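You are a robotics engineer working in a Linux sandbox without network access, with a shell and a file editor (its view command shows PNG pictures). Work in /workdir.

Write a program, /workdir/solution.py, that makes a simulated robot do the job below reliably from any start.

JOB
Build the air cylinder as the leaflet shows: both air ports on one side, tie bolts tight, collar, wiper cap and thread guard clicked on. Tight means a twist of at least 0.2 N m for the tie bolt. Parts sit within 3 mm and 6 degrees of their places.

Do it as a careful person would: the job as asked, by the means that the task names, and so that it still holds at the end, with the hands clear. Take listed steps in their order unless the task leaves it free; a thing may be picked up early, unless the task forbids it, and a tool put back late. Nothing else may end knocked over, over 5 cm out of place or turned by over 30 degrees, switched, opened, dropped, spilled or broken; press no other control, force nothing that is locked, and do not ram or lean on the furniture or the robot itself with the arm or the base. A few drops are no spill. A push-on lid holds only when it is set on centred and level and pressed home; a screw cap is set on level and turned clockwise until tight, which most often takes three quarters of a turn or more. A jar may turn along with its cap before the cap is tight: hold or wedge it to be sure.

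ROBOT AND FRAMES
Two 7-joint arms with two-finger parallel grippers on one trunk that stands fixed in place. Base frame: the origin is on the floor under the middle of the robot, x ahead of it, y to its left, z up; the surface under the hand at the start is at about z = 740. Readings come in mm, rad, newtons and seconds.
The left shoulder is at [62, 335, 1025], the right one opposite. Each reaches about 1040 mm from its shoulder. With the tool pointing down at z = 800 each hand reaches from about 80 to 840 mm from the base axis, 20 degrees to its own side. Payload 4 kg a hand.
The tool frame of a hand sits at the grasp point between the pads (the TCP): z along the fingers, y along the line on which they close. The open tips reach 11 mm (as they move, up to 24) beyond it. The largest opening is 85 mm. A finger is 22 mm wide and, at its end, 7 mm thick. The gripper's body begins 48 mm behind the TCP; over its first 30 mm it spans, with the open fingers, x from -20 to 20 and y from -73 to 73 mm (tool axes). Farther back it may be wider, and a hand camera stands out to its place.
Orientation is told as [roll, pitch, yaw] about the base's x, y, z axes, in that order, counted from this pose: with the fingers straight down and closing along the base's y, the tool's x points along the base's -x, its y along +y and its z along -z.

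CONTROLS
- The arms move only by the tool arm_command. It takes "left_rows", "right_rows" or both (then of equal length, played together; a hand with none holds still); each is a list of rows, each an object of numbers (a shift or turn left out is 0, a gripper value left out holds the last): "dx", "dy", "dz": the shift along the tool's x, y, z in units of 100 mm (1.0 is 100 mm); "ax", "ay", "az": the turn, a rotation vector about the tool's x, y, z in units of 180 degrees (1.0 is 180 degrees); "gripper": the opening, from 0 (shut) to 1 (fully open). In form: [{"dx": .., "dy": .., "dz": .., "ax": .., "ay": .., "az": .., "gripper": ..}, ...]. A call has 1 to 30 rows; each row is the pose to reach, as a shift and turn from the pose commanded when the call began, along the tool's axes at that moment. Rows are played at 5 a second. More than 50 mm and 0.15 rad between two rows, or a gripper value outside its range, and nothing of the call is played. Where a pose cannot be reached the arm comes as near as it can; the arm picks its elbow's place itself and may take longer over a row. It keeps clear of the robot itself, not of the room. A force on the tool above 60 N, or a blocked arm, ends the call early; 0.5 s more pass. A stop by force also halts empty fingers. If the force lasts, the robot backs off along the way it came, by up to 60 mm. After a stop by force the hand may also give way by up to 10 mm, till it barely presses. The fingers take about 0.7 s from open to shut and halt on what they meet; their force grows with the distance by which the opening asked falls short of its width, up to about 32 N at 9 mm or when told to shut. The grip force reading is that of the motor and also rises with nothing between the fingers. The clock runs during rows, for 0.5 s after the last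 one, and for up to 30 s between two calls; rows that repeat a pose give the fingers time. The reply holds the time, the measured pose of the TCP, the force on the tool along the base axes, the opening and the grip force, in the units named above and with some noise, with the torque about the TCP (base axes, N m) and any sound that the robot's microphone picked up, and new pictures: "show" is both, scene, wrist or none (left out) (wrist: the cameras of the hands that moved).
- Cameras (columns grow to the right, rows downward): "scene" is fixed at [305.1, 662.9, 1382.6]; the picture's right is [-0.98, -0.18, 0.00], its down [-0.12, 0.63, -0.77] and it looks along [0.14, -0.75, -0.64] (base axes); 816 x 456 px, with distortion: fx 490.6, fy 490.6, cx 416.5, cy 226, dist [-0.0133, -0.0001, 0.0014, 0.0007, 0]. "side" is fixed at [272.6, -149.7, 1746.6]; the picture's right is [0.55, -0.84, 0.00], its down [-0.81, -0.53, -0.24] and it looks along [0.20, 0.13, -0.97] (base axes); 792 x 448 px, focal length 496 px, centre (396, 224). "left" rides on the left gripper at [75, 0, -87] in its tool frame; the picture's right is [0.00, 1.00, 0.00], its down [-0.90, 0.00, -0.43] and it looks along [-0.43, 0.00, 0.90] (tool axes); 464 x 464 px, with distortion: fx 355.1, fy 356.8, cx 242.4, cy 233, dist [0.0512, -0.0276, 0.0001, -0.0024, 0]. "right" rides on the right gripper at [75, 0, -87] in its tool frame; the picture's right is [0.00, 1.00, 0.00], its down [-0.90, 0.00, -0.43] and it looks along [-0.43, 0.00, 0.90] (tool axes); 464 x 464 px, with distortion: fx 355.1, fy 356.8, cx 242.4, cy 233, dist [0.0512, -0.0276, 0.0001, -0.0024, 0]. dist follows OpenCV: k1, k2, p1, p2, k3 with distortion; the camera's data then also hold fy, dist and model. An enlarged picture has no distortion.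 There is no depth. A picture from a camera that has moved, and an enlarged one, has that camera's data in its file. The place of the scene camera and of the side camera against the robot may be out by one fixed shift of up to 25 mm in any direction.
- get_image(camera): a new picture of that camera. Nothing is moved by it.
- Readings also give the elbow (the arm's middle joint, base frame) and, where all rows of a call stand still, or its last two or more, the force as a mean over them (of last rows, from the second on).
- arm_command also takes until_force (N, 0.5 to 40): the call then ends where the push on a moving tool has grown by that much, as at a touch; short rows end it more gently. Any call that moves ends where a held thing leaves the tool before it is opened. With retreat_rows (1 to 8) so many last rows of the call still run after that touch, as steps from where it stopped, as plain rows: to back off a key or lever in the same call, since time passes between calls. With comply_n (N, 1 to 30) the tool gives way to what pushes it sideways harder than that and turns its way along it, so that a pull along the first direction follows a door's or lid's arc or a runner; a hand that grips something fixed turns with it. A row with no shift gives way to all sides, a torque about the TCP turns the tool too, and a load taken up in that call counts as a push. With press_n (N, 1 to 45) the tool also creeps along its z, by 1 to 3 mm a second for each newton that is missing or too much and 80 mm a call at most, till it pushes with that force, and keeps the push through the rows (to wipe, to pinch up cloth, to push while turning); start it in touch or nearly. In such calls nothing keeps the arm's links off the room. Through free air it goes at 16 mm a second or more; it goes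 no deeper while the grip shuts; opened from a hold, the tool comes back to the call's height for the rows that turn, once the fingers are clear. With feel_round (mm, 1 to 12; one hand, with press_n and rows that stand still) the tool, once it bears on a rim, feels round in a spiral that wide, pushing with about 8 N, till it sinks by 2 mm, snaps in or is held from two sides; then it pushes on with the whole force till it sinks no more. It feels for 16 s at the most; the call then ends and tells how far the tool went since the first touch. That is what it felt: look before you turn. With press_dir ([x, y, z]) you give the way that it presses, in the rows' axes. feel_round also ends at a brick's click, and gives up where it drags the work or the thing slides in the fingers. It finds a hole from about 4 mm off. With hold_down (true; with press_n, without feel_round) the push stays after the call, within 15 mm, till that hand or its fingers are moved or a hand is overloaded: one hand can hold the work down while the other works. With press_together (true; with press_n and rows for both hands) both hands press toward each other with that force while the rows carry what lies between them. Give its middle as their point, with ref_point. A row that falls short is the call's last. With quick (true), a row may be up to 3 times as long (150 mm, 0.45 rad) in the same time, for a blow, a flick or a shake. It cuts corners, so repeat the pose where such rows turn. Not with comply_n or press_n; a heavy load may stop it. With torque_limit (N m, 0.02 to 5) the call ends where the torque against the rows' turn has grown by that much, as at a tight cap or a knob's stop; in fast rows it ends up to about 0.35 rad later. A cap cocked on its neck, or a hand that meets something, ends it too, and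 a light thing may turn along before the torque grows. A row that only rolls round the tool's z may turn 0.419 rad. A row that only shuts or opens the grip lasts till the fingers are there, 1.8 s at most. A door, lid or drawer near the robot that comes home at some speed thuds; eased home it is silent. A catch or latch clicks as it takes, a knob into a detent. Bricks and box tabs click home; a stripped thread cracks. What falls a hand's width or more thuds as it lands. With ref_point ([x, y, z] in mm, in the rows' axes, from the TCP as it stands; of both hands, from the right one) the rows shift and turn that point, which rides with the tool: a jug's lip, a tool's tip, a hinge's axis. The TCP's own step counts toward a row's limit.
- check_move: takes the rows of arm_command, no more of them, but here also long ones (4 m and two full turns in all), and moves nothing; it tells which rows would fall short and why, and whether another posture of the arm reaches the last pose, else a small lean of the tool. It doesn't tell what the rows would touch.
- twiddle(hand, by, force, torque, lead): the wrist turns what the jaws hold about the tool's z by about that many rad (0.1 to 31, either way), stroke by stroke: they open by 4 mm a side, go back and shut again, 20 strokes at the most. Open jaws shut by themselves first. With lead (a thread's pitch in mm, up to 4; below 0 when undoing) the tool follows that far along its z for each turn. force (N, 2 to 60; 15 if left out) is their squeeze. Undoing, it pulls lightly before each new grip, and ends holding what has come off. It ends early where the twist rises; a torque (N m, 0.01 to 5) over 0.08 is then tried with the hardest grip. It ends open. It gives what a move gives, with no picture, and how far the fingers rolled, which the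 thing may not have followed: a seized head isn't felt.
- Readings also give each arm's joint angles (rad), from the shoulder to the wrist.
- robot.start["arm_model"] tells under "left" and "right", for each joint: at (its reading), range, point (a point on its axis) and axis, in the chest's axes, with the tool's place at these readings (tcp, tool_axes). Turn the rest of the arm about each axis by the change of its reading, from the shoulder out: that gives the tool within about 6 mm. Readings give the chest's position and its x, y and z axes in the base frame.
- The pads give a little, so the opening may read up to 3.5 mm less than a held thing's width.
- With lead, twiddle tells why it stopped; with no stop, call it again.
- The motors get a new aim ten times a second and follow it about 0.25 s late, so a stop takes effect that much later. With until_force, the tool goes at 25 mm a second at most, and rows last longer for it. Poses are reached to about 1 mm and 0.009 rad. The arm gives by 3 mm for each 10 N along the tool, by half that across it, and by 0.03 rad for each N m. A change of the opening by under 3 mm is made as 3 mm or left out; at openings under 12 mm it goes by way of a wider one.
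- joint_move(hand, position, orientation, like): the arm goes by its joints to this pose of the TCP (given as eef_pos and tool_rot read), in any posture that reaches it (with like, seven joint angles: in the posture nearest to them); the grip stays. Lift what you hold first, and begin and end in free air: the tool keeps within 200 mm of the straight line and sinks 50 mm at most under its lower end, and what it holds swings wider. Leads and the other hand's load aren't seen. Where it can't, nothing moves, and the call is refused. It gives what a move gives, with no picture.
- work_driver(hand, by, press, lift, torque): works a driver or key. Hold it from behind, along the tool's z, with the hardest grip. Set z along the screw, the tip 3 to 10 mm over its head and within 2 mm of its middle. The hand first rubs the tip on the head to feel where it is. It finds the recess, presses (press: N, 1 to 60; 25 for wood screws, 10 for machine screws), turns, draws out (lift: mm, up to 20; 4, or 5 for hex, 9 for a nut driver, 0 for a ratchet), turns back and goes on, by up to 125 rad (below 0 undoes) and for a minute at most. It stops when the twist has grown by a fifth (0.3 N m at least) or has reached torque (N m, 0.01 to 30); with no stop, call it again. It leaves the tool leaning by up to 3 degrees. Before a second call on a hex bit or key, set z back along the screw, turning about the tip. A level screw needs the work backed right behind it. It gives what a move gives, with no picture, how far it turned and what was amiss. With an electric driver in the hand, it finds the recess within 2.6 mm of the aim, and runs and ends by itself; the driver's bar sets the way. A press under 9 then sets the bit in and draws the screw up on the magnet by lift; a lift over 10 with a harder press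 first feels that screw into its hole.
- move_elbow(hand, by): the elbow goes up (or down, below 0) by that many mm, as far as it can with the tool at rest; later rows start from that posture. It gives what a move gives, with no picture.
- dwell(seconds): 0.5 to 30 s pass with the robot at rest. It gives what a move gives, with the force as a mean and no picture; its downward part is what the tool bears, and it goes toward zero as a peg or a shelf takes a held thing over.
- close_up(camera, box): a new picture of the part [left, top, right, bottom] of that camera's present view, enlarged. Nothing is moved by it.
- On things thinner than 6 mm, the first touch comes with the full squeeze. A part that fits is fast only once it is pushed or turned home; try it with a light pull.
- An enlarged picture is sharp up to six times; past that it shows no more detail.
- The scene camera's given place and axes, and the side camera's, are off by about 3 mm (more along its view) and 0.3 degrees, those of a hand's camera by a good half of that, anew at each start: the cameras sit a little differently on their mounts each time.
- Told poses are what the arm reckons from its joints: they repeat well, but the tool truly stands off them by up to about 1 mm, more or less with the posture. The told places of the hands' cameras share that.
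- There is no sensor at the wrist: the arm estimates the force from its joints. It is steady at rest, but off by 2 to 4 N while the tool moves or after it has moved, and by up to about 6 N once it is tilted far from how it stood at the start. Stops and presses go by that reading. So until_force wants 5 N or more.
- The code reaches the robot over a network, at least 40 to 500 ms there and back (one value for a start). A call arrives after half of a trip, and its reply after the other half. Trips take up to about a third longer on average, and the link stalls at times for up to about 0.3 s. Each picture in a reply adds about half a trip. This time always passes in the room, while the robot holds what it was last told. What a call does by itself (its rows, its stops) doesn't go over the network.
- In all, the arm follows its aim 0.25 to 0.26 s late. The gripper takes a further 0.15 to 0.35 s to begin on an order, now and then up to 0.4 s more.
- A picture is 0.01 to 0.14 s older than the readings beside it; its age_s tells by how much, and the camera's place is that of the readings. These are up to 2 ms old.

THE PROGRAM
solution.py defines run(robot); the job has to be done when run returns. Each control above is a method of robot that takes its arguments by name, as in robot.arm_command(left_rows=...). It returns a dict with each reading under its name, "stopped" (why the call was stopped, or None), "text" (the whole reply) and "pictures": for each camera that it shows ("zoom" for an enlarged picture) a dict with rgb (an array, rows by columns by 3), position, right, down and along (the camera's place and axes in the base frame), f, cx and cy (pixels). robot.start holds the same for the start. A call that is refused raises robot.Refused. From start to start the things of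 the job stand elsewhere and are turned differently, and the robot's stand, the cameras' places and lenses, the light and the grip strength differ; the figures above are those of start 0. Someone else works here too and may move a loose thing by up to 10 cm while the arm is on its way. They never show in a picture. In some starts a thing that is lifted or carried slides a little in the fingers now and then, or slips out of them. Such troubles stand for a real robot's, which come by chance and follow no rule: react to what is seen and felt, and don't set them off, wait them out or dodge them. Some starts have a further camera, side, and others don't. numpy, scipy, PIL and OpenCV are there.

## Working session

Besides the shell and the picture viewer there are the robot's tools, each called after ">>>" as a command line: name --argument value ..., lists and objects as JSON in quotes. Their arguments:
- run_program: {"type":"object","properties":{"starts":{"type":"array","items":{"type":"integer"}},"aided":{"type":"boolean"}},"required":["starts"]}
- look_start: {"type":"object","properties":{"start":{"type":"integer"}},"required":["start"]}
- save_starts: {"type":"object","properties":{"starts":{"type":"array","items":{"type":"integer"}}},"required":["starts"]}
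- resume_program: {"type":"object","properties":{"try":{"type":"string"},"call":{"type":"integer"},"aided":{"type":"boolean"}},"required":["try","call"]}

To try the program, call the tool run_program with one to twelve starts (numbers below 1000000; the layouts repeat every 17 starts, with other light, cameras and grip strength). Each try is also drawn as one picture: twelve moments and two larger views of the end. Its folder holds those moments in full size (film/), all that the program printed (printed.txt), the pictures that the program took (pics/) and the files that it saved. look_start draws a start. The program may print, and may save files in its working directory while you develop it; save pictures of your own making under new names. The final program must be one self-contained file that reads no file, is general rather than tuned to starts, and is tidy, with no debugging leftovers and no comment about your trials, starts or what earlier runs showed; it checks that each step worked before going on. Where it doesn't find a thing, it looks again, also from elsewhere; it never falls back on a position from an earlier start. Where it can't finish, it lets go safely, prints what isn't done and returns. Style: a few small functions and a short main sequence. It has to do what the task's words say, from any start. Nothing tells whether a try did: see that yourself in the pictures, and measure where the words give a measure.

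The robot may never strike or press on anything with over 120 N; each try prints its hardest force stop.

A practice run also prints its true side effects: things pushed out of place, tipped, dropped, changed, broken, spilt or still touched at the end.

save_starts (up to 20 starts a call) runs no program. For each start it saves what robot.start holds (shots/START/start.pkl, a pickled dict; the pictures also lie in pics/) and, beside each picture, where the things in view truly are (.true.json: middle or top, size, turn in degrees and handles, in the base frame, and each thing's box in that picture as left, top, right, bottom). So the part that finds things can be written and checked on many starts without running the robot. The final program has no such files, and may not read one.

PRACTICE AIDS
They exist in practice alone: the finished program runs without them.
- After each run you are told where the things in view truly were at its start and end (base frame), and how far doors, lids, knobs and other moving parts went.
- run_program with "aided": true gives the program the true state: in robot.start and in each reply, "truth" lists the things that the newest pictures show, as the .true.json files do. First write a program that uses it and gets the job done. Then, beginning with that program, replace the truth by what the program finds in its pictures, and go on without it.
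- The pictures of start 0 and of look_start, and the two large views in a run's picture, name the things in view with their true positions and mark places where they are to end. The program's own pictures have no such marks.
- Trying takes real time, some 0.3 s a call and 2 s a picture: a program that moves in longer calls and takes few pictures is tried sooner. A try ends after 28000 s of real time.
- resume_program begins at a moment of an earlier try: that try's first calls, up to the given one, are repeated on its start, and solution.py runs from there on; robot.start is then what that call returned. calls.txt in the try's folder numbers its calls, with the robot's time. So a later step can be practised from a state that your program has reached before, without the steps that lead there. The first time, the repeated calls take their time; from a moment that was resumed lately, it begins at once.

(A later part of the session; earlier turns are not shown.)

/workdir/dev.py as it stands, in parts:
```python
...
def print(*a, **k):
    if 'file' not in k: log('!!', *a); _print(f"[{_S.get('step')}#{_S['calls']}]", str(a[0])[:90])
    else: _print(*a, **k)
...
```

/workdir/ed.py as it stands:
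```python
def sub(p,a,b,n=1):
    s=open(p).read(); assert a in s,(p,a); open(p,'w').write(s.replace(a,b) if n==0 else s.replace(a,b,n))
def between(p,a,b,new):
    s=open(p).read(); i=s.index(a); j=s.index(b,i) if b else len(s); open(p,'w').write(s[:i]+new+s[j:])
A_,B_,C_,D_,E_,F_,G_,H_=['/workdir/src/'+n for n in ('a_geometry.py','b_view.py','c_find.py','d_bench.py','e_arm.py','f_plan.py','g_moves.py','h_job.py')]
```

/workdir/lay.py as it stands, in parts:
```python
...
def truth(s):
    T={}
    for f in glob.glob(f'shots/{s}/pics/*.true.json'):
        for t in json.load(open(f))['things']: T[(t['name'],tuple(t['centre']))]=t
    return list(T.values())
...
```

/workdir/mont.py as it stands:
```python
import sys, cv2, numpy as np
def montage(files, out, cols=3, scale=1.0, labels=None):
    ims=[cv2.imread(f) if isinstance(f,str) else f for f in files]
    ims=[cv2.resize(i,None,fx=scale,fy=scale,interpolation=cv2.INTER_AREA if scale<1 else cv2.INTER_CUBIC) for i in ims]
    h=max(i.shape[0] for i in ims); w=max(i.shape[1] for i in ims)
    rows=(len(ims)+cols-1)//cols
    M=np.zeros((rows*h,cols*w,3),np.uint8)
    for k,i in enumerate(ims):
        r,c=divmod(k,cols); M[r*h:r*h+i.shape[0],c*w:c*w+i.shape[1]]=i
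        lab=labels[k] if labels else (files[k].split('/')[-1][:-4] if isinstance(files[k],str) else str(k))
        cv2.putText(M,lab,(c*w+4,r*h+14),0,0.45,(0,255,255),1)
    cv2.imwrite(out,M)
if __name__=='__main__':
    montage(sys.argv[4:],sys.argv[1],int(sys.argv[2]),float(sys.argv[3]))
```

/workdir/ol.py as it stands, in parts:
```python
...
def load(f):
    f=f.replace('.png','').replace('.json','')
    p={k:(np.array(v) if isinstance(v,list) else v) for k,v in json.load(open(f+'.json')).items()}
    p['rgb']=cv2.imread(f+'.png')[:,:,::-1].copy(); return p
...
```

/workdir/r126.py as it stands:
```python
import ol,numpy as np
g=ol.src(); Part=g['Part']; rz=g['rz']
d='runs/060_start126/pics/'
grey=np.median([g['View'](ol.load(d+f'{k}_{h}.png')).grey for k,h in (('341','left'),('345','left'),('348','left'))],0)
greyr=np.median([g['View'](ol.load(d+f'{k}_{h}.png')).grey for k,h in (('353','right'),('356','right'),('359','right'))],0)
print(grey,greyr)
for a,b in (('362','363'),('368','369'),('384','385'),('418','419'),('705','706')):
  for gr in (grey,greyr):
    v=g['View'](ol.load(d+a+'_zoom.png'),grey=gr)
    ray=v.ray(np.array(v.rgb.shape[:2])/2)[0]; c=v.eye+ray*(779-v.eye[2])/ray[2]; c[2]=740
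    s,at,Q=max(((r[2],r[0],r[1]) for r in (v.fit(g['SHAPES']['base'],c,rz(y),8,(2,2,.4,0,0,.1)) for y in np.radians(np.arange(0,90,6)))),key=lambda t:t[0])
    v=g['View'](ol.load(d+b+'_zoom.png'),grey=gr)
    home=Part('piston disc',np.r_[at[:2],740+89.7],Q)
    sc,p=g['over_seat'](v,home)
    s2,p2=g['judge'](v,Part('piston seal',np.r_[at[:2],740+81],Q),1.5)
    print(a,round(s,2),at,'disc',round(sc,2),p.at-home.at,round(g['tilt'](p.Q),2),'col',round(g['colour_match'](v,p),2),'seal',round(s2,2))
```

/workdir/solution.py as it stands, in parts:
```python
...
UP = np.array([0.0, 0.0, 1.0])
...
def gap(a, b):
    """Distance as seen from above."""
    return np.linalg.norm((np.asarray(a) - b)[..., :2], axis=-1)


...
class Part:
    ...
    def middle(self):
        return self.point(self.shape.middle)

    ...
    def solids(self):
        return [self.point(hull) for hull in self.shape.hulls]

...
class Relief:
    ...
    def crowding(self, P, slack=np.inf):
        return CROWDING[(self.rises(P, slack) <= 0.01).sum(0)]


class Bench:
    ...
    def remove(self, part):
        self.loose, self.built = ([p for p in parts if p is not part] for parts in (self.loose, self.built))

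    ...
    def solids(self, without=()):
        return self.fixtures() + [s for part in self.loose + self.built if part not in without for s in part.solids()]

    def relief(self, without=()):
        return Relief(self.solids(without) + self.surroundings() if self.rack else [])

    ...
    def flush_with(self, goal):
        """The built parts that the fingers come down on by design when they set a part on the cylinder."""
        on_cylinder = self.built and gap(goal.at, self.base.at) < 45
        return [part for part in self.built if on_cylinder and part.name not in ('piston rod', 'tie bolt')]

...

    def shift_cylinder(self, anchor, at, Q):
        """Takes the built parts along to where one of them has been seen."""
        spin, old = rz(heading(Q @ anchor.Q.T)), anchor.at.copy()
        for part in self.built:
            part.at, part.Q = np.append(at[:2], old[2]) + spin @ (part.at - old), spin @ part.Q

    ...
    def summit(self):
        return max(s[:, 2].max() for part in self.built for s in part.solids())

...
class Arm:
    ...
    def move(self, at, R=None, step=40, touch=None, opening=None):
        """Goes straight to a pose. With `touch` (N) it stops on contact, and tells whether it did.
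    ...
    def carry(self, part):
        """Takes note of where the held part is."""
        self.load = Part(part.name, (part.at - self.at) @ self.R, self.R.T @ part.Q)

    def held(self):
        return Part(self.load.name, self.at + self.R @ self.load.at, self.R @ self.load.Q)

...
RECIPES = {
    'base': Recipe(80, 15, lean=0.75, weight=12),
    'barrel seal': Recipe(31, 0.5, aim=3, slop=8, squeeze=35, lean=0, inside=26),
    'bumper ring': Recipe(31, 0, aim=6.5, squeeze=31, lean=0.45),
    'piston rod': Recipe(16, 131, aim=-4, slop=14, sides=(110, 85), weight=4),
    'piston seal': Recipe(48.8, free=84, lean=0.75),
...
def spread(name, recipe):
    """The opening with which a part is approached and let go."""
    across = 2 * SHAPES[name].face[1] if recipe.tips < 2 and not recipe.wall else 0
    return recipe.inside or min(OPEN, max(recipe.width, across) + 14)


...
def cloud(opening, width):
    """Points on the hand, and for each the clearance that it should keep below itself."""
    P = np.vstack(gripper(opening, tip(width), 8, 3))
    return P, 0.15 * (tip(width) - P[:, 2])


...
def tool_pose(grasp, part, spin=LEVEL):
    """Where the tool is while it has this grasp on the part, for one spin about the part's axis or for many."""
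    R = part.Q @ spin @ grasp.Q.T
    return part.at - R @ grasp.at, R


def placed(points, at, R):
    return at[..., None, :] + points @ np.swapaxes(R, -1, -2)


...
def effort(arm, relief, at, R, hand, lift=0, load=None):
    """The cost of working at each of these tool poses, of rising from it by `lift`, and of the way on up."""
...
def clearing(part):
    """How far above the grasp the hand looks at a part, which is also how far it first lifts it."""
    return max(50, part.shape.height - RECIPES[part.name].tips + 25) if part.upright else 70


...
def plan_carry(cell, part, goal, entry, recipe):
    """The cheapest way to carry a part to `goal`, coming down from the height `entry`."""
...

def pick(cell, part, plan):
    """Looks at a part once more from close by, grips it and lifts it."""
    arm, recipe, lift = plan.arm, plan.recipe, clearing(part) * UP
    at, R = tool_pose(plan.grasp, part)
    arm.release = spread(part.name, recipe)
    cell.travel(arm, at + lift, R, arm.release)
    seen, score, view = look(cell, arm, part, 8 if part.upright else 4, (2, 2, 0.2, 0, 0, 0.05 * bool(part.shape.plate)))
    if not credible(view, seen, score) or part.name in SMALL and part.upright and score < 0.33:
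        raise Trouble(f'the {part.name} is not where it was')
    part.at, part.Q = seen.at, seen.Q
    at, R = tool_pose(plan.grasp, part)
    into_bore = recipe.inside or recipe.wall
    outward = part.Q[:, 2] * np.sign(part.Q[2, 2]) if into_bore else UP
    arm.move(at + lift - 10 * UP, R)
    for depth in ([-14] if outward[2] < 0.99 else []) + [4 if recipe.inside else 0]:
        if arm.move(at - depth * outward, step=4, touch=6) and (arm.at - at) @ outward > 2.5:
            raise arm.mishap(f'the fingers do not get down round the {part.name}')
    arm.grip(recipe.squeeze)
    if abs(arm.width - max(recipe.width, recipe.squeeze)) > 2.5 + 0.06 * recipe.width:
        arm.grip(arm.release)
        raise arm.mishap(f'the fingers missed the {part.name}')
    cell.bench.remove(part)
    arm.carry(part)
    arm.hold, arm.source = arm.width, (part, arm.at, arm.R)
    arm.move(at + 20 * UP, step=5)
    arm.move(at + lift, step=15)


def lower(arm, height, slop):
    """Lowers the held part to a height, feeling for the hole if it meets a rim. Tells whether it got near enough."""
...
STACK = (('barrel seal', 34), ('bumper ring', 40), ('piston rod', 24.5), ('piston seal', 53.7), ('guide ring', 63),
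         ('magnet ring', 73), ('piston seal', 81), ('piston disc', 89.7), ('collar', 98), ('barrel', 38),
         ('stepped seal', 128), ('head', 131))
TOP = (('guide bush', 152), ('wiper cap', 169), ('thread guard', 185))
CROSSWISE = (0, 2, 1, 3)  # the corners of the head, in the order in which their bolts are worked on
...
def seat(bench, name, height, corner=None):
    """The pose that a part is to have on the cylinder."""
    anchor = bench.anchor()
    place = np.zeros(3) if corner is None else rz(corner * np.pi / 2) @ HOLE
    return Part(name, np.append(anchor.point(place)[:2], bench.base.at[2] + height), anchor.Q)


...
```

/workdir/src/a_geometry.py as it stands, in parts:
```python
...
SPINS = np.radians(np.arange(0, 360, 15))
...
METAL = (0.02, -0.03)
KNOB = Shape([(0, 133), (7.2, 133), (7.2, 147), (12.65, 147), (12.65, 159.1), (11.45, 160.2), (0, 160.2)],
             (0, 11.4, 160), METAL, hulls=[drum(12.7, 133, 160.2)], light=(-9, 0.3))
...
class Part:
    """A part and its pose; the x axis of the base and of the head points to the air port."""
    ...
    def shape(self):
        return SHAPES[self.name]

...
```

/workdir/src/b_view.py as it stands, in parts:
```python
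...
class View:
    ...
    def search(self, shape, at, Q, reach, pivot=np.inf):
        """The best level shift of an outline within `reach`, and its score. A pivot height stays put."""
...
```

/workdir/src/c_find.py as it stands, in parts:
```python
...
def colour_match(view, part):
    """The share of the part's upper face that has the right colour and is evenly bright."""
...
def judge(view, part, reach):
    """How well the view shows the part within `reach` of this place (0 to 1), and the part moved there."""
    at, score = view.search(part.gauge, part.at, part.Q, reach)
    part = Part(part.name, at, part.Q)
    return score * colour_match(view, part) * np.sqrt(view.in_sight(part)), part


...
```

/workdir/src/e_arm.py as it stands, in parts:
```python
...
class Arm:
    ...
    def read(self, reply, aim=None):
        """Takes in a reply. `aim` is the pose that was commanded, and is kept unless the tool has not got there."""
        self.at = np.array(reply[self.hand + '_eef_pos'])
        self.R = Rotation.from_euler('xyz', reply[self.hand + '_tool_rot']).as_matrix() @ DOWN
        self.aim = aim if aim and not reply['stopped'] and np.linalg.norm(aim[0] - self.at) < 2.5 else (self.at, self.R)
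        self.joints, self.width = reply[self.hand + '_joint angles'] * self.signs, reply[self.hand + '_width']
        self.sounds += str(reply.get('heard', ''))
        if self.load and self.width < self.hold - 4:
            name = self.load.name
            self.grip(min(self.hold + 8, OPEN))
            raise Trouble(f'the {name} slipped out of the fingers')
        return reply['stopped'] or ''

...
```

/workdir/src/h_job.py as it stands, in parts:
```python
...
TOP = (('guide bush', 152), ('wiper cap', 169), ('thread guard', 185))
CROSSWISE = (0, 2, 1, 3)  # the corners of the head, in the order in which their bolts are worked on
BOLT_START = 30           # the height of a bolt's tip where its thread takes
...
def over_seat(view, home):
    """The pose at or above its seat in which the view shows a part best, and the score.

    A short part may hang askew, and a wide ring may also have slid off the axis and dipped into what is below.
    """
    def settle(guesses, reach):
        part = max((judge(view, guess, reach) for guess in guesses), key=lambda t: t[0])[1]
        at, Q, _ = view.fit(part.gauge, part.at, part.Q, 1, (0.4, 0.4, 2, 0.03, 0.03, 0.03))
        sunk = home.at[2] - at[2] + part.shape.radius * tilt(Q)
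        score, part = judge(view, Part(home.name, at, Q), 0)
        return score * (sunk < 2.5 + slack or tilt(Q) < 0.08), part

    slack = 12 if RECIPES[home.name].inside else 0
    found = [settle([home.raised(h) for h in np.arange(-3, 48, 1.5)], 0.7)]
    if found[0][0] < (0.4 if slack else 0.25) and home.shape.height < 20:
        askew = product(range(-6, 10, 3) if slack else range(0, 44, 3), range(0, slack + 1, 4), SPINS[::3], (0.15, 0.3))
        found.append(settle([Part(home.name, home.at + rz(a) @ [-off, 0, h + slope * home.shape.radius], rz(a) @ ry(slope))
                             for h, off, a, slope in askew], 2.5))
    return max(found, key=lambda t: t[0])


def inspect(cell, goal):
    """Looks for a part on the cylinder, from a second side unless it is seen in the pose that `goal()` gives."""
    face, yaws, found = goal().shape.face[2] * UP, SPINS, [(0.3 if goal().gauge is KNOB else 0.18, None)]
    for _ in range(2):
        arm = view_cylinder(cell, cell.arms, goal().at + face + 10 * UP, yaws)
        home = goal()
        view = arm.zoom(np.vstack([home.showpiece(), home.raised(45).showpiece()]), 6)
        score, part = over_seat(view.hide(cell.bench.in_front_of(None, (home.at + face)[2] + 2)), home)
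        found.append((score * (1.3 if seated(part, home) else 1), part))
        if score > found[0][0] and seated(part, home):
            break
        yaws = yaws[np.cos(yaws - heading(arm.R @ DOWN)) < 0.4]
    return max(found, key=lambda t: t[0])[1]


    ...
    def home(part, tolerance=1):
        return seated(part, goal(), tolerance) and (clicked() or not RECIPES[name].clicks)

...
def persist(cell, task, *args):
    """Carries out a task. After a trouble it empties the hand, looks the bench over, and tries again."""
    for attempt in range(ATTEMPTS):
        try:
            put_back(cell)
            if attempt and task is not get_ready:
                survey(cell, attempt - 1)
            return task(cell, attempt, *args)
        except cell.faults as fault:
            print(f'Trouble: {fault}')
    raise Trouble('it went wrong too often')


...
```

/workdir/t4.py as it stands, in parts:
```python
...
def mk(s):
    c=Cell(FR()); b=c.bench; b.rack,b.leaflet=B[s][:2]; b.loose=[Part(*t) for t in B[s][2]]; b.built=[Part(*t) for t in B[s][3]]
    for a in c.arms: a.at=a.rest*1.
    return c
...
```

```bash
cd /workdir && for d in runs/04[3-9]_* runs/05[0-9]_*; do s=${d##*start}; if [ $s -lt 200 ]; then echo "${d#runs/}: $(grep -v '^MB' $d/printed.txt | sed 's/Trouble: //; s/ out of the fingers//' | cut -c1-60 | uniq | head -7 | tr '\n' '|' | cut -c1-330)"; fi; done
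```

```text
043_start85: barrel seal lean w 35.1 [([449.0, 187.0, 760.0], 43)] [449. |stepped seal lean w 25.0 [([447.0, 186.0, 761.0], 50)] [448.|barrel seal lean w 34.7 [([446.0, 93.0, 778.0], 21)] [446.  |stepped seal flip w 30.0 [([443.0, 9.0, 744.0], 180)] [443. |
043_start87: barrel seal lean w 34.3 [([528.0, 127.0, 768.0], 36)] [528. |stepped seal lean w 24.4 [([533.0, 129.0, 777.0], 79)] [532.|barrel seal lean w 34.8 [([523.0, 51.0, 779.0], 20)] [522.  |[4#305] stepped seal: the stepped seal is not where it was|
043_start88: barrel seal lean w 35.1 [([509.0, -43.0, 760.0], 43)] [510. |stepped seal lean w 24.0 [([506.0, 60.0, 777.0], 74)] [505. |barrel seal lean w 34.3 [([516.0, -17.0, 779.0], 19)] [516. |[4#296] stepped seal: the stepped seal is not where it was|
043_start92: barrel seal lean w 34.4 [([522.0, -95.0, 767.0], 73)] [522. |stepped seal lean w 24.5 [([497.0, -65.0, 772.0], 57)] [498.|barrel seal no plan to tip|[4#215] stepped seal: the stepped seal is not where it was|
044_start85: stepped seal lean w 24.2 [([462.0, 174.0, 778.0], 88)] [462.|stepped seal flip w 9.0 [([445.0, 14.0, 745.0], 0)] [445.  1|stepped seal lean w 24.6 [([448.0, 94.0, 781.0], 20)] [448. |
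044_start87: [1#116] stepped seal: the fingers do not get down round the |[2#120] stepped seal: the stepped seal is not where it was|stepped seal no plan to tip|
044_start88: [1#118] stepped seal: the fingers missed the stepped seal|[2#122] stepped seal: the stepped seal is not where it was|stepped seal no plan to tip|
044_start92: [0#78] the base slipped|stepped seal lean w 23.9 [([533.0, -96.0, 766.0], 68)] [533.|[2#196] stepped seal: the stepped seal is not where it was|[3#202] stepped seal: the stepped seal is not where it was|
045_start85: 1475, in pick|    for depth in [-14] * (outward[2] < 0.99) + [4 * bool(rec|                 ~~~~~~^~~~~~~~~~~~~~~~~~~~~|TypeError: can't multiply sequence by non-int of type 'numpy||
045_start87: 1475, in pick|    for depth in [-14] * (outward[2] < 0.99) + [4 * bool(rec|                 ~~~~~~^~~~~~~~~~~~~~~~~~~~~|TypeError: can't multiply sequence by non-int of type 'numpy||
045_start88: 1475, in pick|    for depth in [-14] * (outward[2] < 0.99) + [4 * bool(rec|                 ~~~~~~^~~~~~~~~~~~~~~~~~~~~|TypeError: can't multiply sequence by non-int of type 'numpy||
045_start92: 1475, in pick|    for depth in [-14] * (outward[2] < 0.99) + [4 * bool(rec|                 ~~~~~~^~~~~~~~~~~~~~~~~~~~~|TypeError: can't multiply sequence by non-int of type 'numpy||
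046_start85: askew [([440.0, 125.0, 873.0], 16)]|[4#167] dropped|-> [([440.0, 125.0, 873.0], 16)]|  ~^^^^^^^^^|  File "solution.py", line 1477, in pick|    raise arm.mishap(f'the fingers do not get down round the|<run_path>.the fingers do not get down round the stepped sea|
046_start87: [1#77] the piston rod slipped|askew [([532.0, 78.0, 873.0], 19)]|[4#227] dropped|-> [([532.0, 78.0, 873.0], 19)]|  ~^^^^^^^^^|  File "solution.py", line 1477, in pick|    raise arm.mishap(f'the fingers do not get down round the|
046_start88: askew [([511.0, 12.0, 873.0], 20)]|[4#163] dropped|-> [([511.0, 12.0, 873.0], 20)]|  ~^^^^^^^^^|  File "solution.py", line 1477, in pick|    raise arm.mishap(f'the fingers do not get down round the|<run_path>.the fingers do not get down round the stepped sea|
046_start92: askew [([540.0, -64.0, 872.0], 19)]|[4#188] dropped|[4#234] the stepped seal is not home|-> [([547.0, -62.0, 868.0], 0)]|lean [([524.0, -106.0, 766.0], 71)]|[5#316] dropped|-> [([547.0, -62.0, 868.0], 0)]|
047_start100: [20#776] The cylinder is assembled.|
047_start101: [20#769] The cylinder is assembled.|
047_start102: [2#101] the bumper ring is not seen in the fingers|[2#167] the bumper ring is not seen in the fingers|[2#233] the bumper ring is not seen in the fingers|[8#491] the piston disc slipped|[20#1002] The cylinder is assembled.|
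047_start103: [2#100] the bumper ring is not seen in the fingers|[20#803] The cylinder is assembled.|
047_start104: [20#743] The cylinder is assembled.|
047_start105: [18#648] the fingers missed the guide bush|[20#760] The cylinder is assembled.|
047_start106: [6#204] the fingers missed the magnet ring|[17#669] the fingers do not get down round the knob|[20#824] The cylinder is assembled.|
047_start108: [7#300] the piston seal is not where it was|[20#855] The cylinder is assembled.|
048_start35: 0.3 1 left held w 32.4 [-1.   0.3  1.7] [-1.2  1.3  1.2]|0.3 0 the bumper ring is not where it was|0.3 -0.7 left held w 32.0 [ 0.2 -0.4  0.7] [-0.   0.1 -0.2]|-0.3 1 left held w 30.8 [ 3.2 -0.7  9.7] [-8.8 -4.9 -3.4]|-0.3 0 left held w 32.0 [-2.  -0.3  1.3] [-1.2 -0.9  0.1]|-0.3 -0.7 left held w 31.6 [-0.5 -0.4  1.2] [-0.8 -0.5 
048_start48: 0.3 1 left held w 31.2 [-1.2  0.   1.4] [-0.9  0.7  0.5]|0.3 0 left held w 32.0 [-0.9  0.6  1.5] [-0.2  0.3 -0. ]|0.3 -0.7 left held w 32.0 [-0.3  0.1  0.5] [-0.   0.1  0.3]|-0.3 1 left held w 32.0 [-0.6  0.1  0.3] [-0.3 -0.6  0.2]|-0.3 0 left held w 32.0 [ 0.2 -0.2  0.4] [ 0.2 -0.4 -0.1]|-0.3 -0.7 left held w 32.0 [-0.2 -0.5  0
048_start59: 0.3 1 right held w 32.5 [-0.7  0.3  0.7] [ 0.2  0.2 -0.2]|0.3 0 right held w 32.5 [-0.6 -0.3  0.7] [ 0.1  0.1 -0.1]|0.3 -0.7 right held w 32.5 [-1.2  0.1  1.4] [-0.1  0.4 -0.1]|-0.3 1 right held w 32.0 [-0.3  0.2  0.1] [-0.1  0.  -0.2]|-0.3 0 right held w 32.5 [-1.4  0.8  1.6] [-0.8 -1.2 -0.2]|-0.3 -0.7 right held w 32.5 [-1.4  
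048_start63: 0.3 1 right held w 32.5 [-0.8 -0.6  0.8] [0.6 0.2 3.1]|0.3 0 right held w 32.0 [-0.4 -0.5  0.6] [-0.5  0.7  0.1]|0.3 -0.7 right held w 31.6 [-0.5 -0.   0.5] [-0.   0.   0.3]|-0.3 1 right held w 31.6 [-1.1  0.1  0.9] [ 0.  -1.5 -4. ]|-0.3 0 right held w 31.6 [-0.9 -0.3  0.9] [-0.4 -0.9 -3.3]|-0.3 -0.7 right held w 30.4 [-0.9 -0.3
049_start107: [7#271] the piston seal slipped|[8#310] the piston disc slipped|[18#751] the guide bush slipped|[20#872] The cylinder is assembled.|
049_start109: [16#548] the tie bolt slipped|[20#816] The cylinder is assembled.|
049_start110: [10#327] the barrel is not where it was|[20#741] The cylinder is assembled.|
049_start111: [0#29] the head is not where it was|[20#751] The cylinder is assembled.|
049_start112: [20#821] The cylinder is assembled.|
049_start113: [9#333] the collar slipped|[9#445] the collar is not home|[9#487] the collar is not home|[13#605] the tie bolt slipped|1775, in persist|    survey(cell, attempt - 1)|    ~~~~~~^^^^^^^^^^^^^^^^^^^|
049_start114: [20#730] The cylinder is assembled.|
049_start115: [7#257] the piston seal slipped|[20#815] The cylinder is assembled.|
049_start116: [19#669] the wiper cap slipped|[20#809] the thread guard slipped|[20#888] the thread guard is not seen on the cylinder|[20#929] no arm can bring the thread guard to the cylinder|[20#970] no arm can bring the thread guard to the cylinder|[20#1011] no arm can bring the thread guard to the cylinder|[20#1052] no arm can bring the th
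049_start117: [6#202] the magnet ring is not where it was|[20#887] The cylinder is assembled.|
049_start118: [2#111] the bumper ring is not where it was|[16#615] the fingers do not get down round the tie bolt|[20#867] The cylinder is assembled.|
049_start119: [20#766] The cylinder is assembled.|
050_start113: [9#487] a collar is not found|[9#529] the collar is not home|[9#569] the collar is not where it was|[9#611] the collar is not home|[9#653] the collar is not where it was|[9#694] the collar is not home|[9#738] the fingers do not get down round the collar|
051_start113: [9#487] a collar is not found|[9#529] the collar is not home|[9#565] the collar slipped|[9#607] the collar is not home|[9#662] stopped in row 1 (right hand): the arm was blocked (|[9#765] the collar is not home|[9#822] the collar slipped|
054_start116: [20#809] a thread guard is not found|[20#848] The cylinder is assembled.|
055_start113: [9#487] a collar is not found|[9#529] the collar is not home|[10#670] Not done: mount the barrel; mount the stepped seal;|
056_start100: [8#303] JAM|[9#330] Not done: mount the collar; mount the barrel; mount |
```

```bash
cd /workdir && python3 - <<'EOF'
import ol,numpy as np
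from lay import truth
for k in range(17):
    T=truth(k); b=[t for t in T if t['name']=='tie bolt']; 
    bs=[t for t in T if t['name']=='barrel seal'][0]['centre']
    x0=np.mean([t['centre'][0] for t in b]); y0=bs[1]
    near=[(t['name'],int(t['centre'][0]-x0+310),int(t['centre'][1]-y0+436)) for t in T]
    print(k,round(x0),round(y0),[n for n in near if min(n[1:])<75])
EOF
python3 - <<'EOF'
import cv2,glob
import sys; sys.path.insert(0,'/workdir')
from mont import montage
fs=['/workdir/runs/060_start131/pics/%s.png'%k for k in ('244_zoom','011_left','019_left','032_right','029_right','025_right')]
montage([cv2.imread(f) for f in fs],'/workdir/m1.png',3,1.0,[f[-12:] for f in fs])
EOF
```

```text
0 566 -40 [('piston rod', 53, 304), ('magnet ring', 61, 740)]
1 566 -40 [('piston seal', 48, 268), ('piston seal', 60, 430)]
2 666 -40 [('bumper ring', 68, 554), ('piston seal', 58, 630), ('guide ring', 72, 72)]
3 666 -140 [('guide ring', 159, 65), ('cylinder barrel', 47, 665)]
4 566 -40 []
5 716 -90 [('magnet ring', 54, 682)]
6 716 -40 [('piston rod', 291, 36), ('piston seal', 68, 755), ('piston seal', 47, 114), ('cylinder head', 55, 458)]
7 716 -140 [('bumper ring', 59, 447), ('piston rod', 86, 58)]
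8 566 -140 [('bumper ring', 72, 352), ('piston seal', 33, 155), ('stepped seal', 30, 599)]
9 566 -40 [('bumper ring', 61, 585), ('piston seal', 58, 348)]
10 716 -90 [('bumper ring', 38, 562), ('piston seal', 57, 447)]
11 566 -40 [('piston seal', 64, 371), ('piston seal', 43, 263), ('piston disc', 51, 634)]
12 716 -90 [('guide ring', 55, 83), ('magnet ring', 8, 635), ('piston seal', 10, 270), ('guide bush', 55, 194)]
13 666 -40 [('piston seal', 50, 677), ('piston seal', 60, 523)]
14 566 -40 [('bumper ring', 73, 497), ('piston rod', 49, 226), ('guide bush', 43, 607)]
15 716 -90 [('guide ring', 62, 147), ('stepped seal', 16, 704)]
16 666 -90 [('piston disc', 50, 213), ('guide bush', 20, 518)]
```

View /workdir/m1.png

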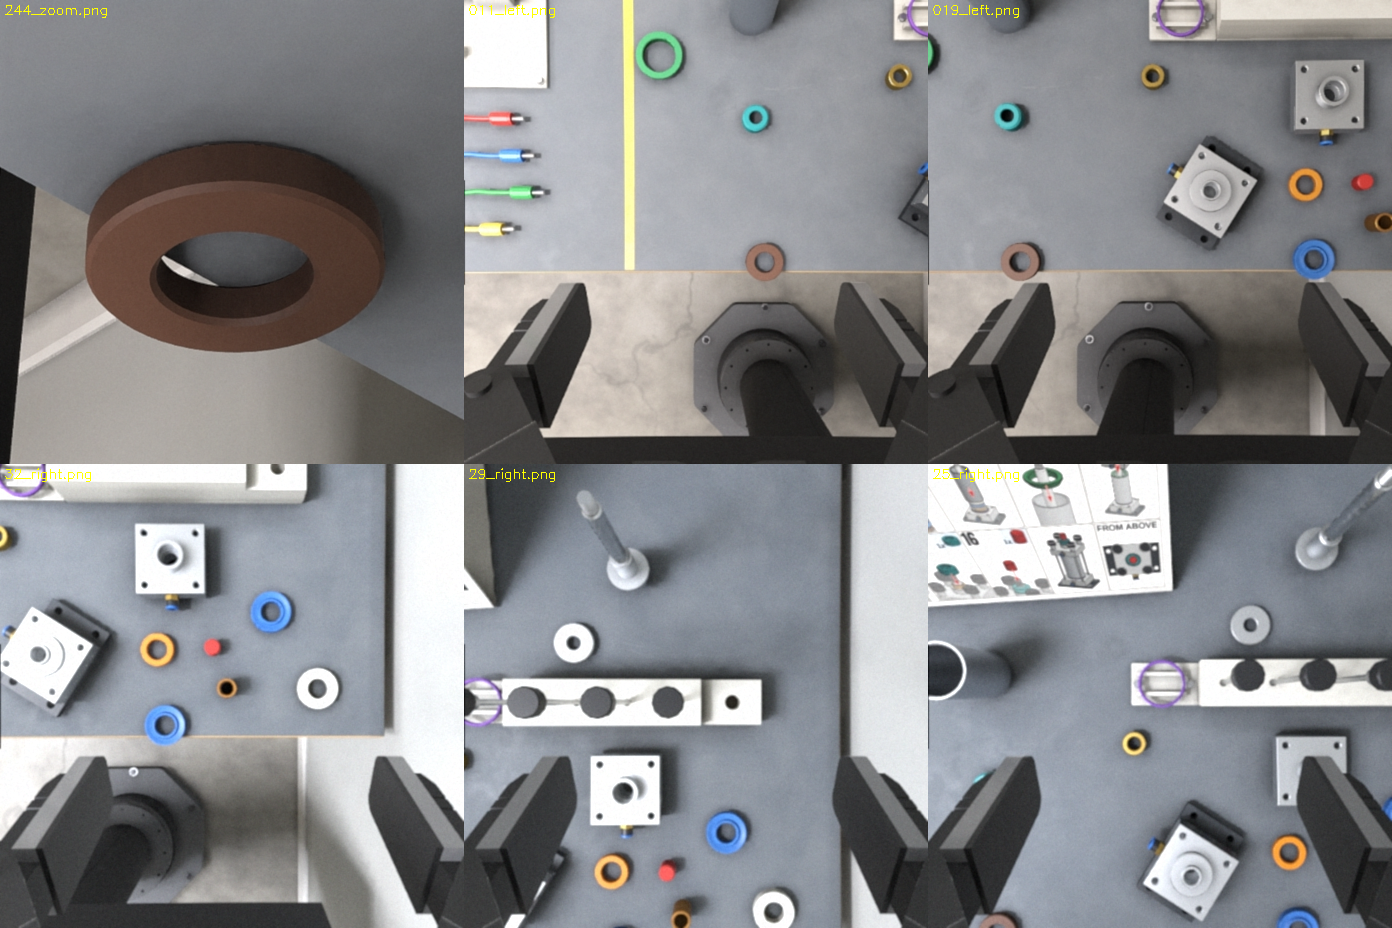

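```bash
cd /workdir && cat t4.py; cat ed.py; cat build.py; cat x4.py | head -80
```

```text
# offline planner test
from ol import *
G=src(); globals().update(G)
import pickle,sys
class FR:
    class Refused(Exception): pass
    start=pickle.load(open('shots/0/start.pkl','rb'))
B=pickle.load(open('benches.pkl','rb'))
def mk(s):
    c=Cell(FR()); b=c.bench; b.rack,b.leaflet=B[s][:2]; b.loose=[Part(*t) for t in B[s][2]]; b.built=[Part(*t) for t in B[s][3]]
    for a in c.arms: a.at=a.rest*1.
    return c
def lean(plan,part): 
    R=tool_pose(plan.grasp,part)[1]; return np.arccos(-R[2,2])
def one(s):
    c=mk(s); b=c.bench; out=[]; t0=time.time()
    base=b.base
    out.append(f'L{s%17} base {base.at[:2].round()} rem {remoteness(c,base.at):.0f}')
    if remoteness(c,base.at)>80:
        p,g=plan_aside(c,base); out.append(f'MOVE {g.at[:2].round()} {p.cost:.1f}'); b.built[0]=g
    line=[]
    for name,h,*corner in [*STACK,*[('tie bolt',30,k) for k in CROSSWISE],*TOP]:
        goal=seat(b,name,h,*corner); entry=max(x[:,2].max() for p in b.built for x in p.solids())
        plan,part=min(((plan_carry(c,p,goal,entry,RECIPES[name]),p) for p in b.loose if p.name==name),key=lambda t:t[0].cost)
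        line.append(f'{name.split()[-1][:3]}:'+(f'{plan.arm.hand[0]}{plan.cost:.1f}'+(f'/{lean(plan,part):.2f}' if lean(plan,part)>0.01 else '') if plan.arm else 'NONE'+str(part.at[:2].round())))
        if plan.cost>8:
            d,g=plan_aside(c,part)
            if d.cost<plan.cost-6: b.loose.remove(part); b.loose.append(g); line[-1]+=f'[aside {d.cost:.1f}/{lean(d,part):.2f} {g.at[:2].round()}'; part=g; plan=plan_carry(c,g,goal,entry,RECIPES[name]); line[-1]+=f' then {plan.cost:.1f}]'
        b.loose.remove(part)
        k=plan_look(c,c.arms,goal.point([0,0,goal.shape.face[2]]),SPINS,(0.3,.15,.45,0),(200,240,280,330))[0]
        if k>3: line[-1]+=f'(look {k:.1f})'
        b.built.append(goal)
    return ' '.join(out+[' '.join(line)+f' t{time.time()-t0:.0f}'])
if __name__=='__main__':
    from multiprocessing import Pool
    for r in Pool(os.cpu_count()).imap(one,sorted(B,key=lambda s:s%17)): print(r,flush=True)
def sub(p,a,b,n=1):
    s=open(p).read(); assert a in s,(p,a); open(p,'w').write(s.replace(a,b) if n==0 else s.replace(a,b,n))
def between(p,a,b,new):
    s=open(p).read(); i=s.index(a); j=s.index(b,i) if b else len(s); open(p,'w').write(s[:i]+new+s[j:])
A_,B_,C_,D_,E_,F_,G_,H_=['/workdir/src/'+n for n in ('a_geometry.py','b_view.py','c_find.py','d_bench.py','e_arm.py','f_plan.py','g_moves.py','h_job.py')]
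# usage: build.py [final] [skip] [last=N] [resume=runs/dir:step]
import sys,glob,pickle
a=dict((x.split('=')+[1])[:2] for x in sys.argv[1:])
s=''.join(open(f).read() for f in sorted(glob.glob('/workdir/src/*.py')))
if 'final' not in a:
    res=None
    if 'resume' in a:
        d,k=a['resume'].split(':'); res=pickle.load(open(d+'/dev.pkl','rb'))['states'][int(k)]; print('resume at call',res['call'])
    s+=f"\n\nSKIP={'skip' in a}; LAST={a.get('last',99)}; RESUME={res!r}\n"+open('/workdir/dev.py').read()
    if 'extra' in a: s+=open(a['extra']).read()
compile(s,'solution.py','exec'); open('/workdir/solution.py','w').write(s); print(len(s.split('\n')),'lines')

# experiment: drop some parts on their way
_jump = Arm.jump
def _jump2(self, at, R, joints, splits=2):
    if 'drops' not in _S:
        _S['rng'] = np.random.default_rng(int(abs(self.robot.start['left_eef_pos'] @ np.array([1e3, 1e2, 10]))))
        pool = [1, 2, 3, 4, 5, 6, 7, 8, 9, 10, 11, 12, 13, 15, 18, 19, 20]
        _S['drops'] = set(_S['rng'].choice(pool, NDROP, replace=False).tolist()); log('DROPS', sorted(_S['drops']))
    if self.load and _S['step'] in _S['drops'] and splits == 2:
        _S['drops'].remove(_S['step']); k = float(np.clip(_S['rng'].uniform(-0.2, 1.3), 0, 1))
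        j = self.joints + k * (joints - self.joints); p, Q = (x[0] for x in self.poses(j[None]))
        if k == 1: _jump(self, at, R, joints)
        elif k > 0: _jump(self, p, Q, j)
        load, recipe = self.load, RECIPES[self.load.name]; log('!! DROP', load.name, f'k {k:.2f}', self.held().at); _print('DROP', load.name, round(k, 2), self.held().at.round())
        self.load = None; self.play([self.aim] * 4, self.release - 3 * bool(recipe.inside)); self.play([self.aim] * 4, recipe.squeeze); self.load = load
    return _jump(self, at, R, joints, splits)
Arm.jump = _jump2
NDROP = 5
```

```bash
cd /workdir && cp solution.py solution_060.py && python3 - <<'EOF'
from ed import *
sub(D_,'''    def shift_cylinder(self''','''    def exposure(self, P):
        """How deep these points lie in the strip along the table's open edges, from where a dropped part may go over."""
        return np.maximum([-180, -350] - ((P - self.rack[0]) @ self.rack[1])[:, :2], 0).sum(1)

    def shift_cylinder(self''')
sub(G_,'''def pick(cell, part, plan):''','''def lift_off(cell, arm, height):
    """Lifts the held part by a height, and takes it in from the table's edges meanwhile, as far as the way is clear."""
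    (start, R), part, relief = arm.aim, arm.held(), cell.bench.relief()
    hand = cloud(arm.release, RECIPES[part.name].width)
    shifts = np.array(list(product(range(0, 140, 20), range(-60, 80, 20), [height])))
    way = placed(np.vstack([hand[0], *arm.load.solids()]), np.linspace(start, start + shifts, 16, axis=1), R)
    clear = (relief.crowding(way).max(1) < 1) & (not cell.bench.flush_with(part)) | (gap(shifts, 0) == 0)
    costs = cell.bench.exposure(part.middle + shifts) / 25 + gap(shifts, 0) / 100
    costs += effort(arm, relief, start + shifts, np.tile(R, (len(shifts), 1, 1)), hand, 0, arm.load)
    best = np.where(clear, costs, np.inf).argmin()
    worthwhile = np.isfinite(costs[best]) and clear[best] and cell.bench.exposure(part.middle[None]) > 0
    arm.move(start + (shifts[best] if worthwhile else height * UP), step=15)


def pick(cell, part, plan):''')
sub(G_,'''    arm.move(at + lift, step=15)


def lower''','''    lift_off(cell, arm, clearing(part) - 20)


def lower''')
EOF
cat > t9.py <<'EOF'
from t4 import *
def one(s):
    c=mk(s); b=c.bench; out=[f'L{s%17}']
    for name,h,*corner in [*STACK,*[('tie bolt',30,k) for k in CROSSWISE],*TOP]:
        goal=seat(b,name,h,*corner); entry=b.summit()
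        plan,part=min(((plan_carry(c,p,goal,entry,RECIPES[name]),p) for p in b.loose if p.name==name),key=lambda t:t[0].cost)
        b.loose.remove(part)
        if plan.arm:
            a=plan.arm; at,R=tool_pose(plan.grasp,part); a.at,a.R=at,R; a.carry(part); a.at=at+20*UP; a.aim=a.at,R; a.release=spread(name,plan.recipe)
            got=[]; a.move=lambda p,**k: got.append(p-a.at); t0=time.time()
            lift_off(c,a,clearing(part)-20); e=b.exposure(part.middle[None])[0]
            if e>0 or gap(got[0],0)>1: out.append(f'{name.split()[-1][:4]} e{e:.0f}->{b.exposure((part.middle+got[0])[None])[0]:.0f} {got[0][:2].astype(int).tolist()}')
            a.load=None; a.at=a.rest*1.
        b.built.append(goal)
    return '; '.join(out)+f' {time.time()-t0:.2f}s'
if __name__=='__main__':
    from multiprocessing import Pool
    for r in Pool(os.cpu_count()).imap(one,sorted({s%17:s for s in B}.values(),key=lambda s:s%17)): print(r,flush=True)
EOF
python3 t9.py
```

```text
L0; ring e43->0 [60, 0]; rod e75->0 [80, 0]; ring e68->8 [60, 0]; seal e12->0 [20, 0]; disc e20->0 [20, 40]; guar e97->0 [100, 0] 0.08s
L1; seal e80->20 [60, 0]; seal e67->7 [60, 20]; disc e35->0 [40, -60]; coll e52->0 [60, 0] 0.07s
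L2; ring e67->27 [40, 0]; seal e78->0 [80, 40]; ring e74->0 [60, 20]; seal e34->0 [40, 0] 0.08s
L3; seal e23->3 [20, 0]; ring e22->2 [0, 20]; ring e10->0 [20, -20]; seal e35->0 [40, 0]; coll e96->0 [100, 0]; barr e86->0 [100, 20] 0.08s
L4; seal e22->2 [20, 0]; head e44->4 [40, 0]; guar e31->0 [40, 19] 0.08s
L5; ring e76->0 [79, 0]; seal e53->33 [20, 0]; disc e9->0 [20, 0]; coll e63->3 [60, 0]; bush e2->2 [0, 0]; guar e84->4 [80, 0] 0.09s
L6; ring e44->4 [40, -40]; rod e50->50 [0, 0]; seal e83->23 [60, 40]; seal e62->2 [59, 0]; head e74->0 [80, 0] 0.08s
L7; ring e68->0 [79, 0]; rod e74->3 [40, 40]; seal e28->0 [40, 0]; disc e18->0 [20, -20]; guar e48->0 [59, 0] 0.08s
L8; ring e57->0 [60, 60]; ring e43->3 [40, 0]; seal e95->55 [40, 0]; coll e32->0 [40, 0]; seal e97->17 [80, 60] 0.08s
L10; ring e92->0 [100, -20]; seal e73->0 [80, 0]; ring e22->2 [20, 0]; seal e20->0 [20, 0] 0.15s
L12; ring e26->0 [39, 0]; seal e118->58 [60, -60]; ring e73->0 [79, 0]; ring e122->2 [120, 0]; bush e73->0 [80, 0]; guar e24->4 [20, 0] 0.08s
L13; seal e74->0 [80, 0]; ring e27->0 [40, 0]; seal e65->5 [60, 39]; coll e78->0 [80, 0] 0.08s
L15; ring e32->0 [40, -20]; rod e41->1 [40, 0]; ring e68->0 [80, -20]; coll e57->0 [60, 20]; seal e117->0 [120, -20]; guar e30->0 [0, 40] 0.09s
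L16; seal e41->1 [40, 0]; disc e79->0 [80, 0]; seal e36->0 [40, -20]; bush e109->28 [80, 60]; cap e2->2 [0, 0] 0.08s
```

```bash
cd /workdir && python3 - <<'EOF'
from ed import *
between(G_,'def lift_off','def pick','''def lift_off(cell, arm, height):
    """Lifts the held part by a height, and takes it in from the table's edges meanwhile, as far as the way is clear."""
    (start, R), part, bench, shift = arm.aim, arm.held(), cell.bench, height * UP
    if bench.exposure(part.middle) > 0 and not bench.flush_with(part):
        hand, relief = cloud(arm.release, RECIPES[part.name].width), bench.relief()
        shifts = np.array(list(product(range(0, 140, 20), (0, 20, -20, 40, -40, 60, -60), [height])))
        ways = placed(np.vstack([hand[0], *arm.load.solids()]), np.linspace(start, start + shifts, 16, axis=1), R)
        costs = effort(arm, relief, start + shifts, np.array([R] * len(shifts)), hand, 0, arm.load)
        costs += bench.exposure(part.middle + shifts) / 25 + gap(shifts, 0) / 100
        costs[1:][relief.crowding(ways[1:]).max(1) > 1] = np.inf
        shift = shifts[costs.argmin()]
    arm.move(start + shift, step=15)


''')
sub(D_,'[:, :2], 0).sum(1)','[..., :2], 0).sum(-1)')
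sub(H_,'''found = goal().shape.face[2] * UP, SPINS, [(0.3 if goal().gauge is KNOB else 0.18, None)]''','''found = goal().shape.face[2] * UP, SPINS, [(0.3 if goal().name in PLAIN else 0.18, None)]''')
sub(H_,'''CROSSWISE = ''','''PLAIN = ('guide ring', 'piston disc', 'tie bolt')  # glare or shade can pass for these, so they have to be seen well
CROSSWISE = ''')
EOF
sed -i 's/\bPLAIN\b = (/COLOURLESS = (/; s/in PLAIN else/in COLOURLESS else/' src/h_job.py; grep -n "COLOURLESS" src/*.py; python3 t9.py | head -5
```

```text
src/h_job.py:10:COLOURLESS = ('guide ring', 'piston disc', 'tie bolt')  # glare or shade can pass for these, so they have to be seen well
src/h_job.py:53:    face, yaws, found = goal().shape.face[2] * UP, SPINS, [(0.3 if goal().name in COLOURLESS else 0.18, None)]
L0; ring e43->0 [60, 0]; rod e75->0 [80, 0]; ring e68->8 [60, 0]; seal e12->0 [20, 0]; disc e20->0 [20, 40]; guar e97->0 [100, 0] 0.11s
L1; seal e80->20 [60, 0]; seal e67->7 [60, 20]; disc e35->0 [40, -60]; coll e52->0 [60, 0] 0.00s
L2; ring e67->27 [40, 0]; seal e78->0 [80, 40]; ring e74->0 [60, 20]; seal e34->0 [40, 0] 0.00s
L3; seal e23->3 [20, 0]; ring e22->2 [0, 20]; ring e10->0 [20, -20]; seal e35->0 [40, 0]; coll e96->0 [100, 0]; barr e86->0 [100, 20] 0.00s
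L4; seal e22->2 [20, 0]; head e44->4 [40, 0]; guar e31->0 [40, 19] 0.08sTraceback (most recent call last):
  File "/workdir/t9.py", line 18, in <module>
    for r in Pool(os.cpu_count()).imap(one,sorted({s%17:s for s in B}.values(),key=lambda s:s%17)): print(r,flush=True)
                                                                                                    ~~~~~^^^^^^^^^^^^^^
BrokenPipeError: [Errno 32] Broken pipe
Exception ignored on flushing sys.stdout:
BrokenPipeError: [Errno 32] Broken pipe
```

```bash
cd /workdir && grep -n "judged\|<< inspect\|!!" runs/056_start100/log.txt | tail -20; grep -h -B1 "judged" runs/0[345]*/log.txt | grep -A1 "<< inspect (array" | grep -v "^--" | paste - - | awk '{print}' | python3 -c "
import sys,re
for l in sys.stdin:
    m=re.search(r'judged (\S+) dz (\S+) col (\S+)',l)
    if m and float(m.group(2))>4 and float(m.group(3))>0.7: print(l.strip()[:150])
" | head -30
```

```text
40:!! Trouble: JAM
73:<< inspect (array([-0.35,  0.55,  0.61]), array([0. , 0.1, 0.7]))
74:   judged 0.53 dz 1.5 col 0.85 vis 0.72
76:!! Not done: mount the collar; mount the barrel; mount the stepped seal; mount the head; set in tie bolt 1; set in tie bolt 2; set in tie bolt 3; set in tie bolt 4; tighten the tie bolts; mount the guide bush; mount the wiper cap; mount the thread guard
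<< inspect (array([ 0.08, -0.42, 30.62]), array([ 14.3,  10.2, 155.1]))	   judged 0.42 dz 31.0 col 0.98 vis 0.58
<< inspect (array([-0.47,  0.05, 30.38]), array([   4.6,   22.5, -159.6]))	   judged 0.30 dz 28.0 col 0.97 vis 0.55
<< inspect (array([ 4.02,  2.44, 12.37]), array([ -0.5, -22. ,  22.7]))	   judged 0.30 dz 14.5 col 0.93 vis 0.87
<< inspect (array([ 3.55, -0.77, 10.76]), array([ -5.8, -22.1,  28.6]))	   judged 0.37 dz 14.5 col 0.98 vis 0.88
<< inspect (array([ 4.55, -0.48, 10.96]), array([ -5.4, -21.9,  28.1]))	   judged 0.37 dz 14.5 col 0.98 vis 0.87
<< inspect (array([ 4.02, -2.07,  5.82]), array([-5.8, -9.5, -1.6]))	   judged 0.30 dz 6.0 col 0.86 vis 0.87
<< inspect (array([ 6.98, -3.68,  8.45]), array([  -6.5,   -3.7, -178. ]))	   judged 0.20 dz 12.0 col 0.79 vis 0.87
<< inspect (array([ 2.02, -2.75, 10.5 ]), array([  1.1,  -4.2, -18.8]))	   judged 0.19 dz 12.0 col 0.78 vis 0.87
<< inspect (array([3.82, 2.09, 7.02]), array([  7. , -15.4, -10. ]))	   judged 0.32 dz 8.5 col 1.00 vis 0.50
<< inspect (array([-0.91, -1.75, 27.73]), array([ -5.7, -11.8, -47.4]))	   judged 0.19 dz 28.3 col 0.89 vis 0.56
<< inspect (array([-0.99,  1.19,  4.62]), array([-0.5, -2.5, -0.5]))	   judged 0.47 dz 4.5 col 0.97 vis 0.87
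<< inspect (array([-1.05,  0.31,  4.19]), array([-0.9, -2. ,  0.6]))	   judged 0.51 dz 4.5 col 0.98 vis 0.87
<< inspect (array([-0.9 ,  1.13,  4.33]), array([-1.1, -1.6,  0.3]))	   judged 0.54 dz 4.5 col 0.99 vis 0.88
<< inspect (array([-0.67,  0.8 ,  4.25]), array([-1.1, -1.6,  0.4]))	   judged 0.55 dz 4.5 col 0.99 vis 0.87
<< inspect (array([11.04, -1.89, 23.73]), array([-1.3, -4. , -0.2]))	   judged 0.15 dz 24.0 col 0.98 vis 1.00
<< inspect (array([12.41, -1.57, 23.81]), array([-1.1, -4.2, -0.2]))	   judged 0.16 dz 24.0 col 0.99 vis 1.00
<< inspect (array([10.95, -1.96, 23.76]), array([-1.4, -3.9, -0.3]))	   judged 0.14 dz 24.0 col 0.98 vis 1.00
<< inspect (array([14.97, -0.63, 22.91]), array([-0.6, -4.9, -0.2]))	   judged 0.17 dz 22.5 col 0.99 vis 1.00
<< inspect (array([10.82,  0.32, 23.81]), array([-0.5, -3.9, -0.2]))	   judged 0.15 dz 24.0 col 0.99 vis 1.00
<< inspect (array([11.82,  0.66, 23.86]), array([-0.3, -4.2, -0.1]))	   judged 0.15 dz 24.0 col 0.99 vis 1.00
<< inspect (array([-1.47, -0.8 ,  7.63]), array([-2.9, -1.9, -2.4]))	   judged 0.32 dz 7.3 col 0.77 vis 0.63
<< inspect (array([-2.35,  0.5 ,  6.98]), array([ -4.2,  -4.8, -46.2]))	   judged 0.34 dz 10.3 col 0.79 vis 0.69
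<< inspect (array([-2.1 ,  4.39,  4.72]), array([  -5.5,   -2.4, -101.4]))	   judged 0.33 dz 7.3 col 0.78 vis 0.64
<< inspect (array([3.22, 2.19, 4.42]), array([  -4.3,    5.5, -133.8]))	   judged 0.39 dz 4.3 col 0.77 vis 0.84
<< inspect (array([3.61, 2.69, 7.8 ]), array([1.5, 0.7, 9.5]))	   judged 0.32 dz 10.3 col 0.71 vis 0.65
<< inspect (array([-5.49, -3.39,  9.66]), array([ -6.8,   7.3, -41.9]))	   judged 0.20 dz 11.5 col 0.78 vis 0.11
<< inspect (array([-5.09, -3.78, 10.82]), array([ -9. ,   6.7, -41.1]))	   judged 0.21 dz 11.5 col 0.84 vis 0.11
<< inspect (array([-7.28, -0.82,  5.3 ]), array([ -2.3,   4.6, -84.5]))	   judged 0.21 dz 4.3 col 1.00 vis 0.17
<< inspect (array([-4.96, -5.66, 13.19]), array([-14.8,   8.1, -34.5]))	   judged 0.20 dz 11.5 col 0.98 vis 0.08
```

```bash
cd /workdir && cp src_bak8/h_job.py src/h_job.py && python3 - <<'EOF'
from ed import *
sub(H_,'''        score, part = judge(view, Part(home.name, at, Q), 0)
''','''        score, part = judge(view, Part(home.name, at, Q), 0)
        if short and home.shape.colour is METAL:  # glare on the blue seal below it looks a little like such a ring
            score *= colour_match(view, part)
''')
sub(H_,'''    slack = 12 if RECIPES[home.name].inside else 0
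''','''    slack, short = 12 if RECIPES[home.name].inside else 0, home.shape.height < 20
''')
sub(H_,'''0.25) and home.shape.height < 20:''','''0.25) and short:''')
EOF
python3 r126.py; python3 build.py
```

```text
[4.99 5.03 5.07] [5.   5.   5.04]
362 0.41 [541.46 -58.82 742.3 ] disc 0.06 [-0.48 -2.38 -2.89] 0.03 col 0.38 seal 0.29
362 0.41 [541.46 -58.82 742.3 ] disc 0.06 [-0.48 -2.38 -2.89] 0.03 col 0.38 seal 0.32
368 0.4 [540.51 -57.64 742.17] disc 0.05 [-0.36  2.84 -1.74] 0.02 col 0.38 seal 0.39
368 0.4 [540.51 -57.64 742.17] disc 0.05 [-0.36  2.84 -1.74] 0.02 col 0.37 seal 0.39
384 0.42 [541.16 -58.7  741.97] disc 0.05 [-0.32 -2.37 -3.  ] 0.03 col 0.38 seal 0.3
384 0.42 [541.16 -58.7  741.97] disc 0.05 [-0.32 -2.37 -3.  ] 0.03 col 0.37 seal 0.33
418 0.42 [541.27 -58.67 741.99] disc 0.05 [-0.35 -2.39 -2.95] 0.03 col 0.37 seal 0.3
418 0.42 [541.27 -58.67 741.99] disc 0.05 [-0.35 -2.39 -2.95] 0.03 col 0.37 seal 0.33
705 0.39 [542.93 -54.08 742.12] disc 0.04 [-1.68  3.05 -1.09] 0.02 col 0.33 seal 0.32
705 0.39 [542.93 -54.08 742.12] disc 0.04 [-1.68  3.05 -1.09] 0.02 col 0.32 seal 0.33
2023 lines
```

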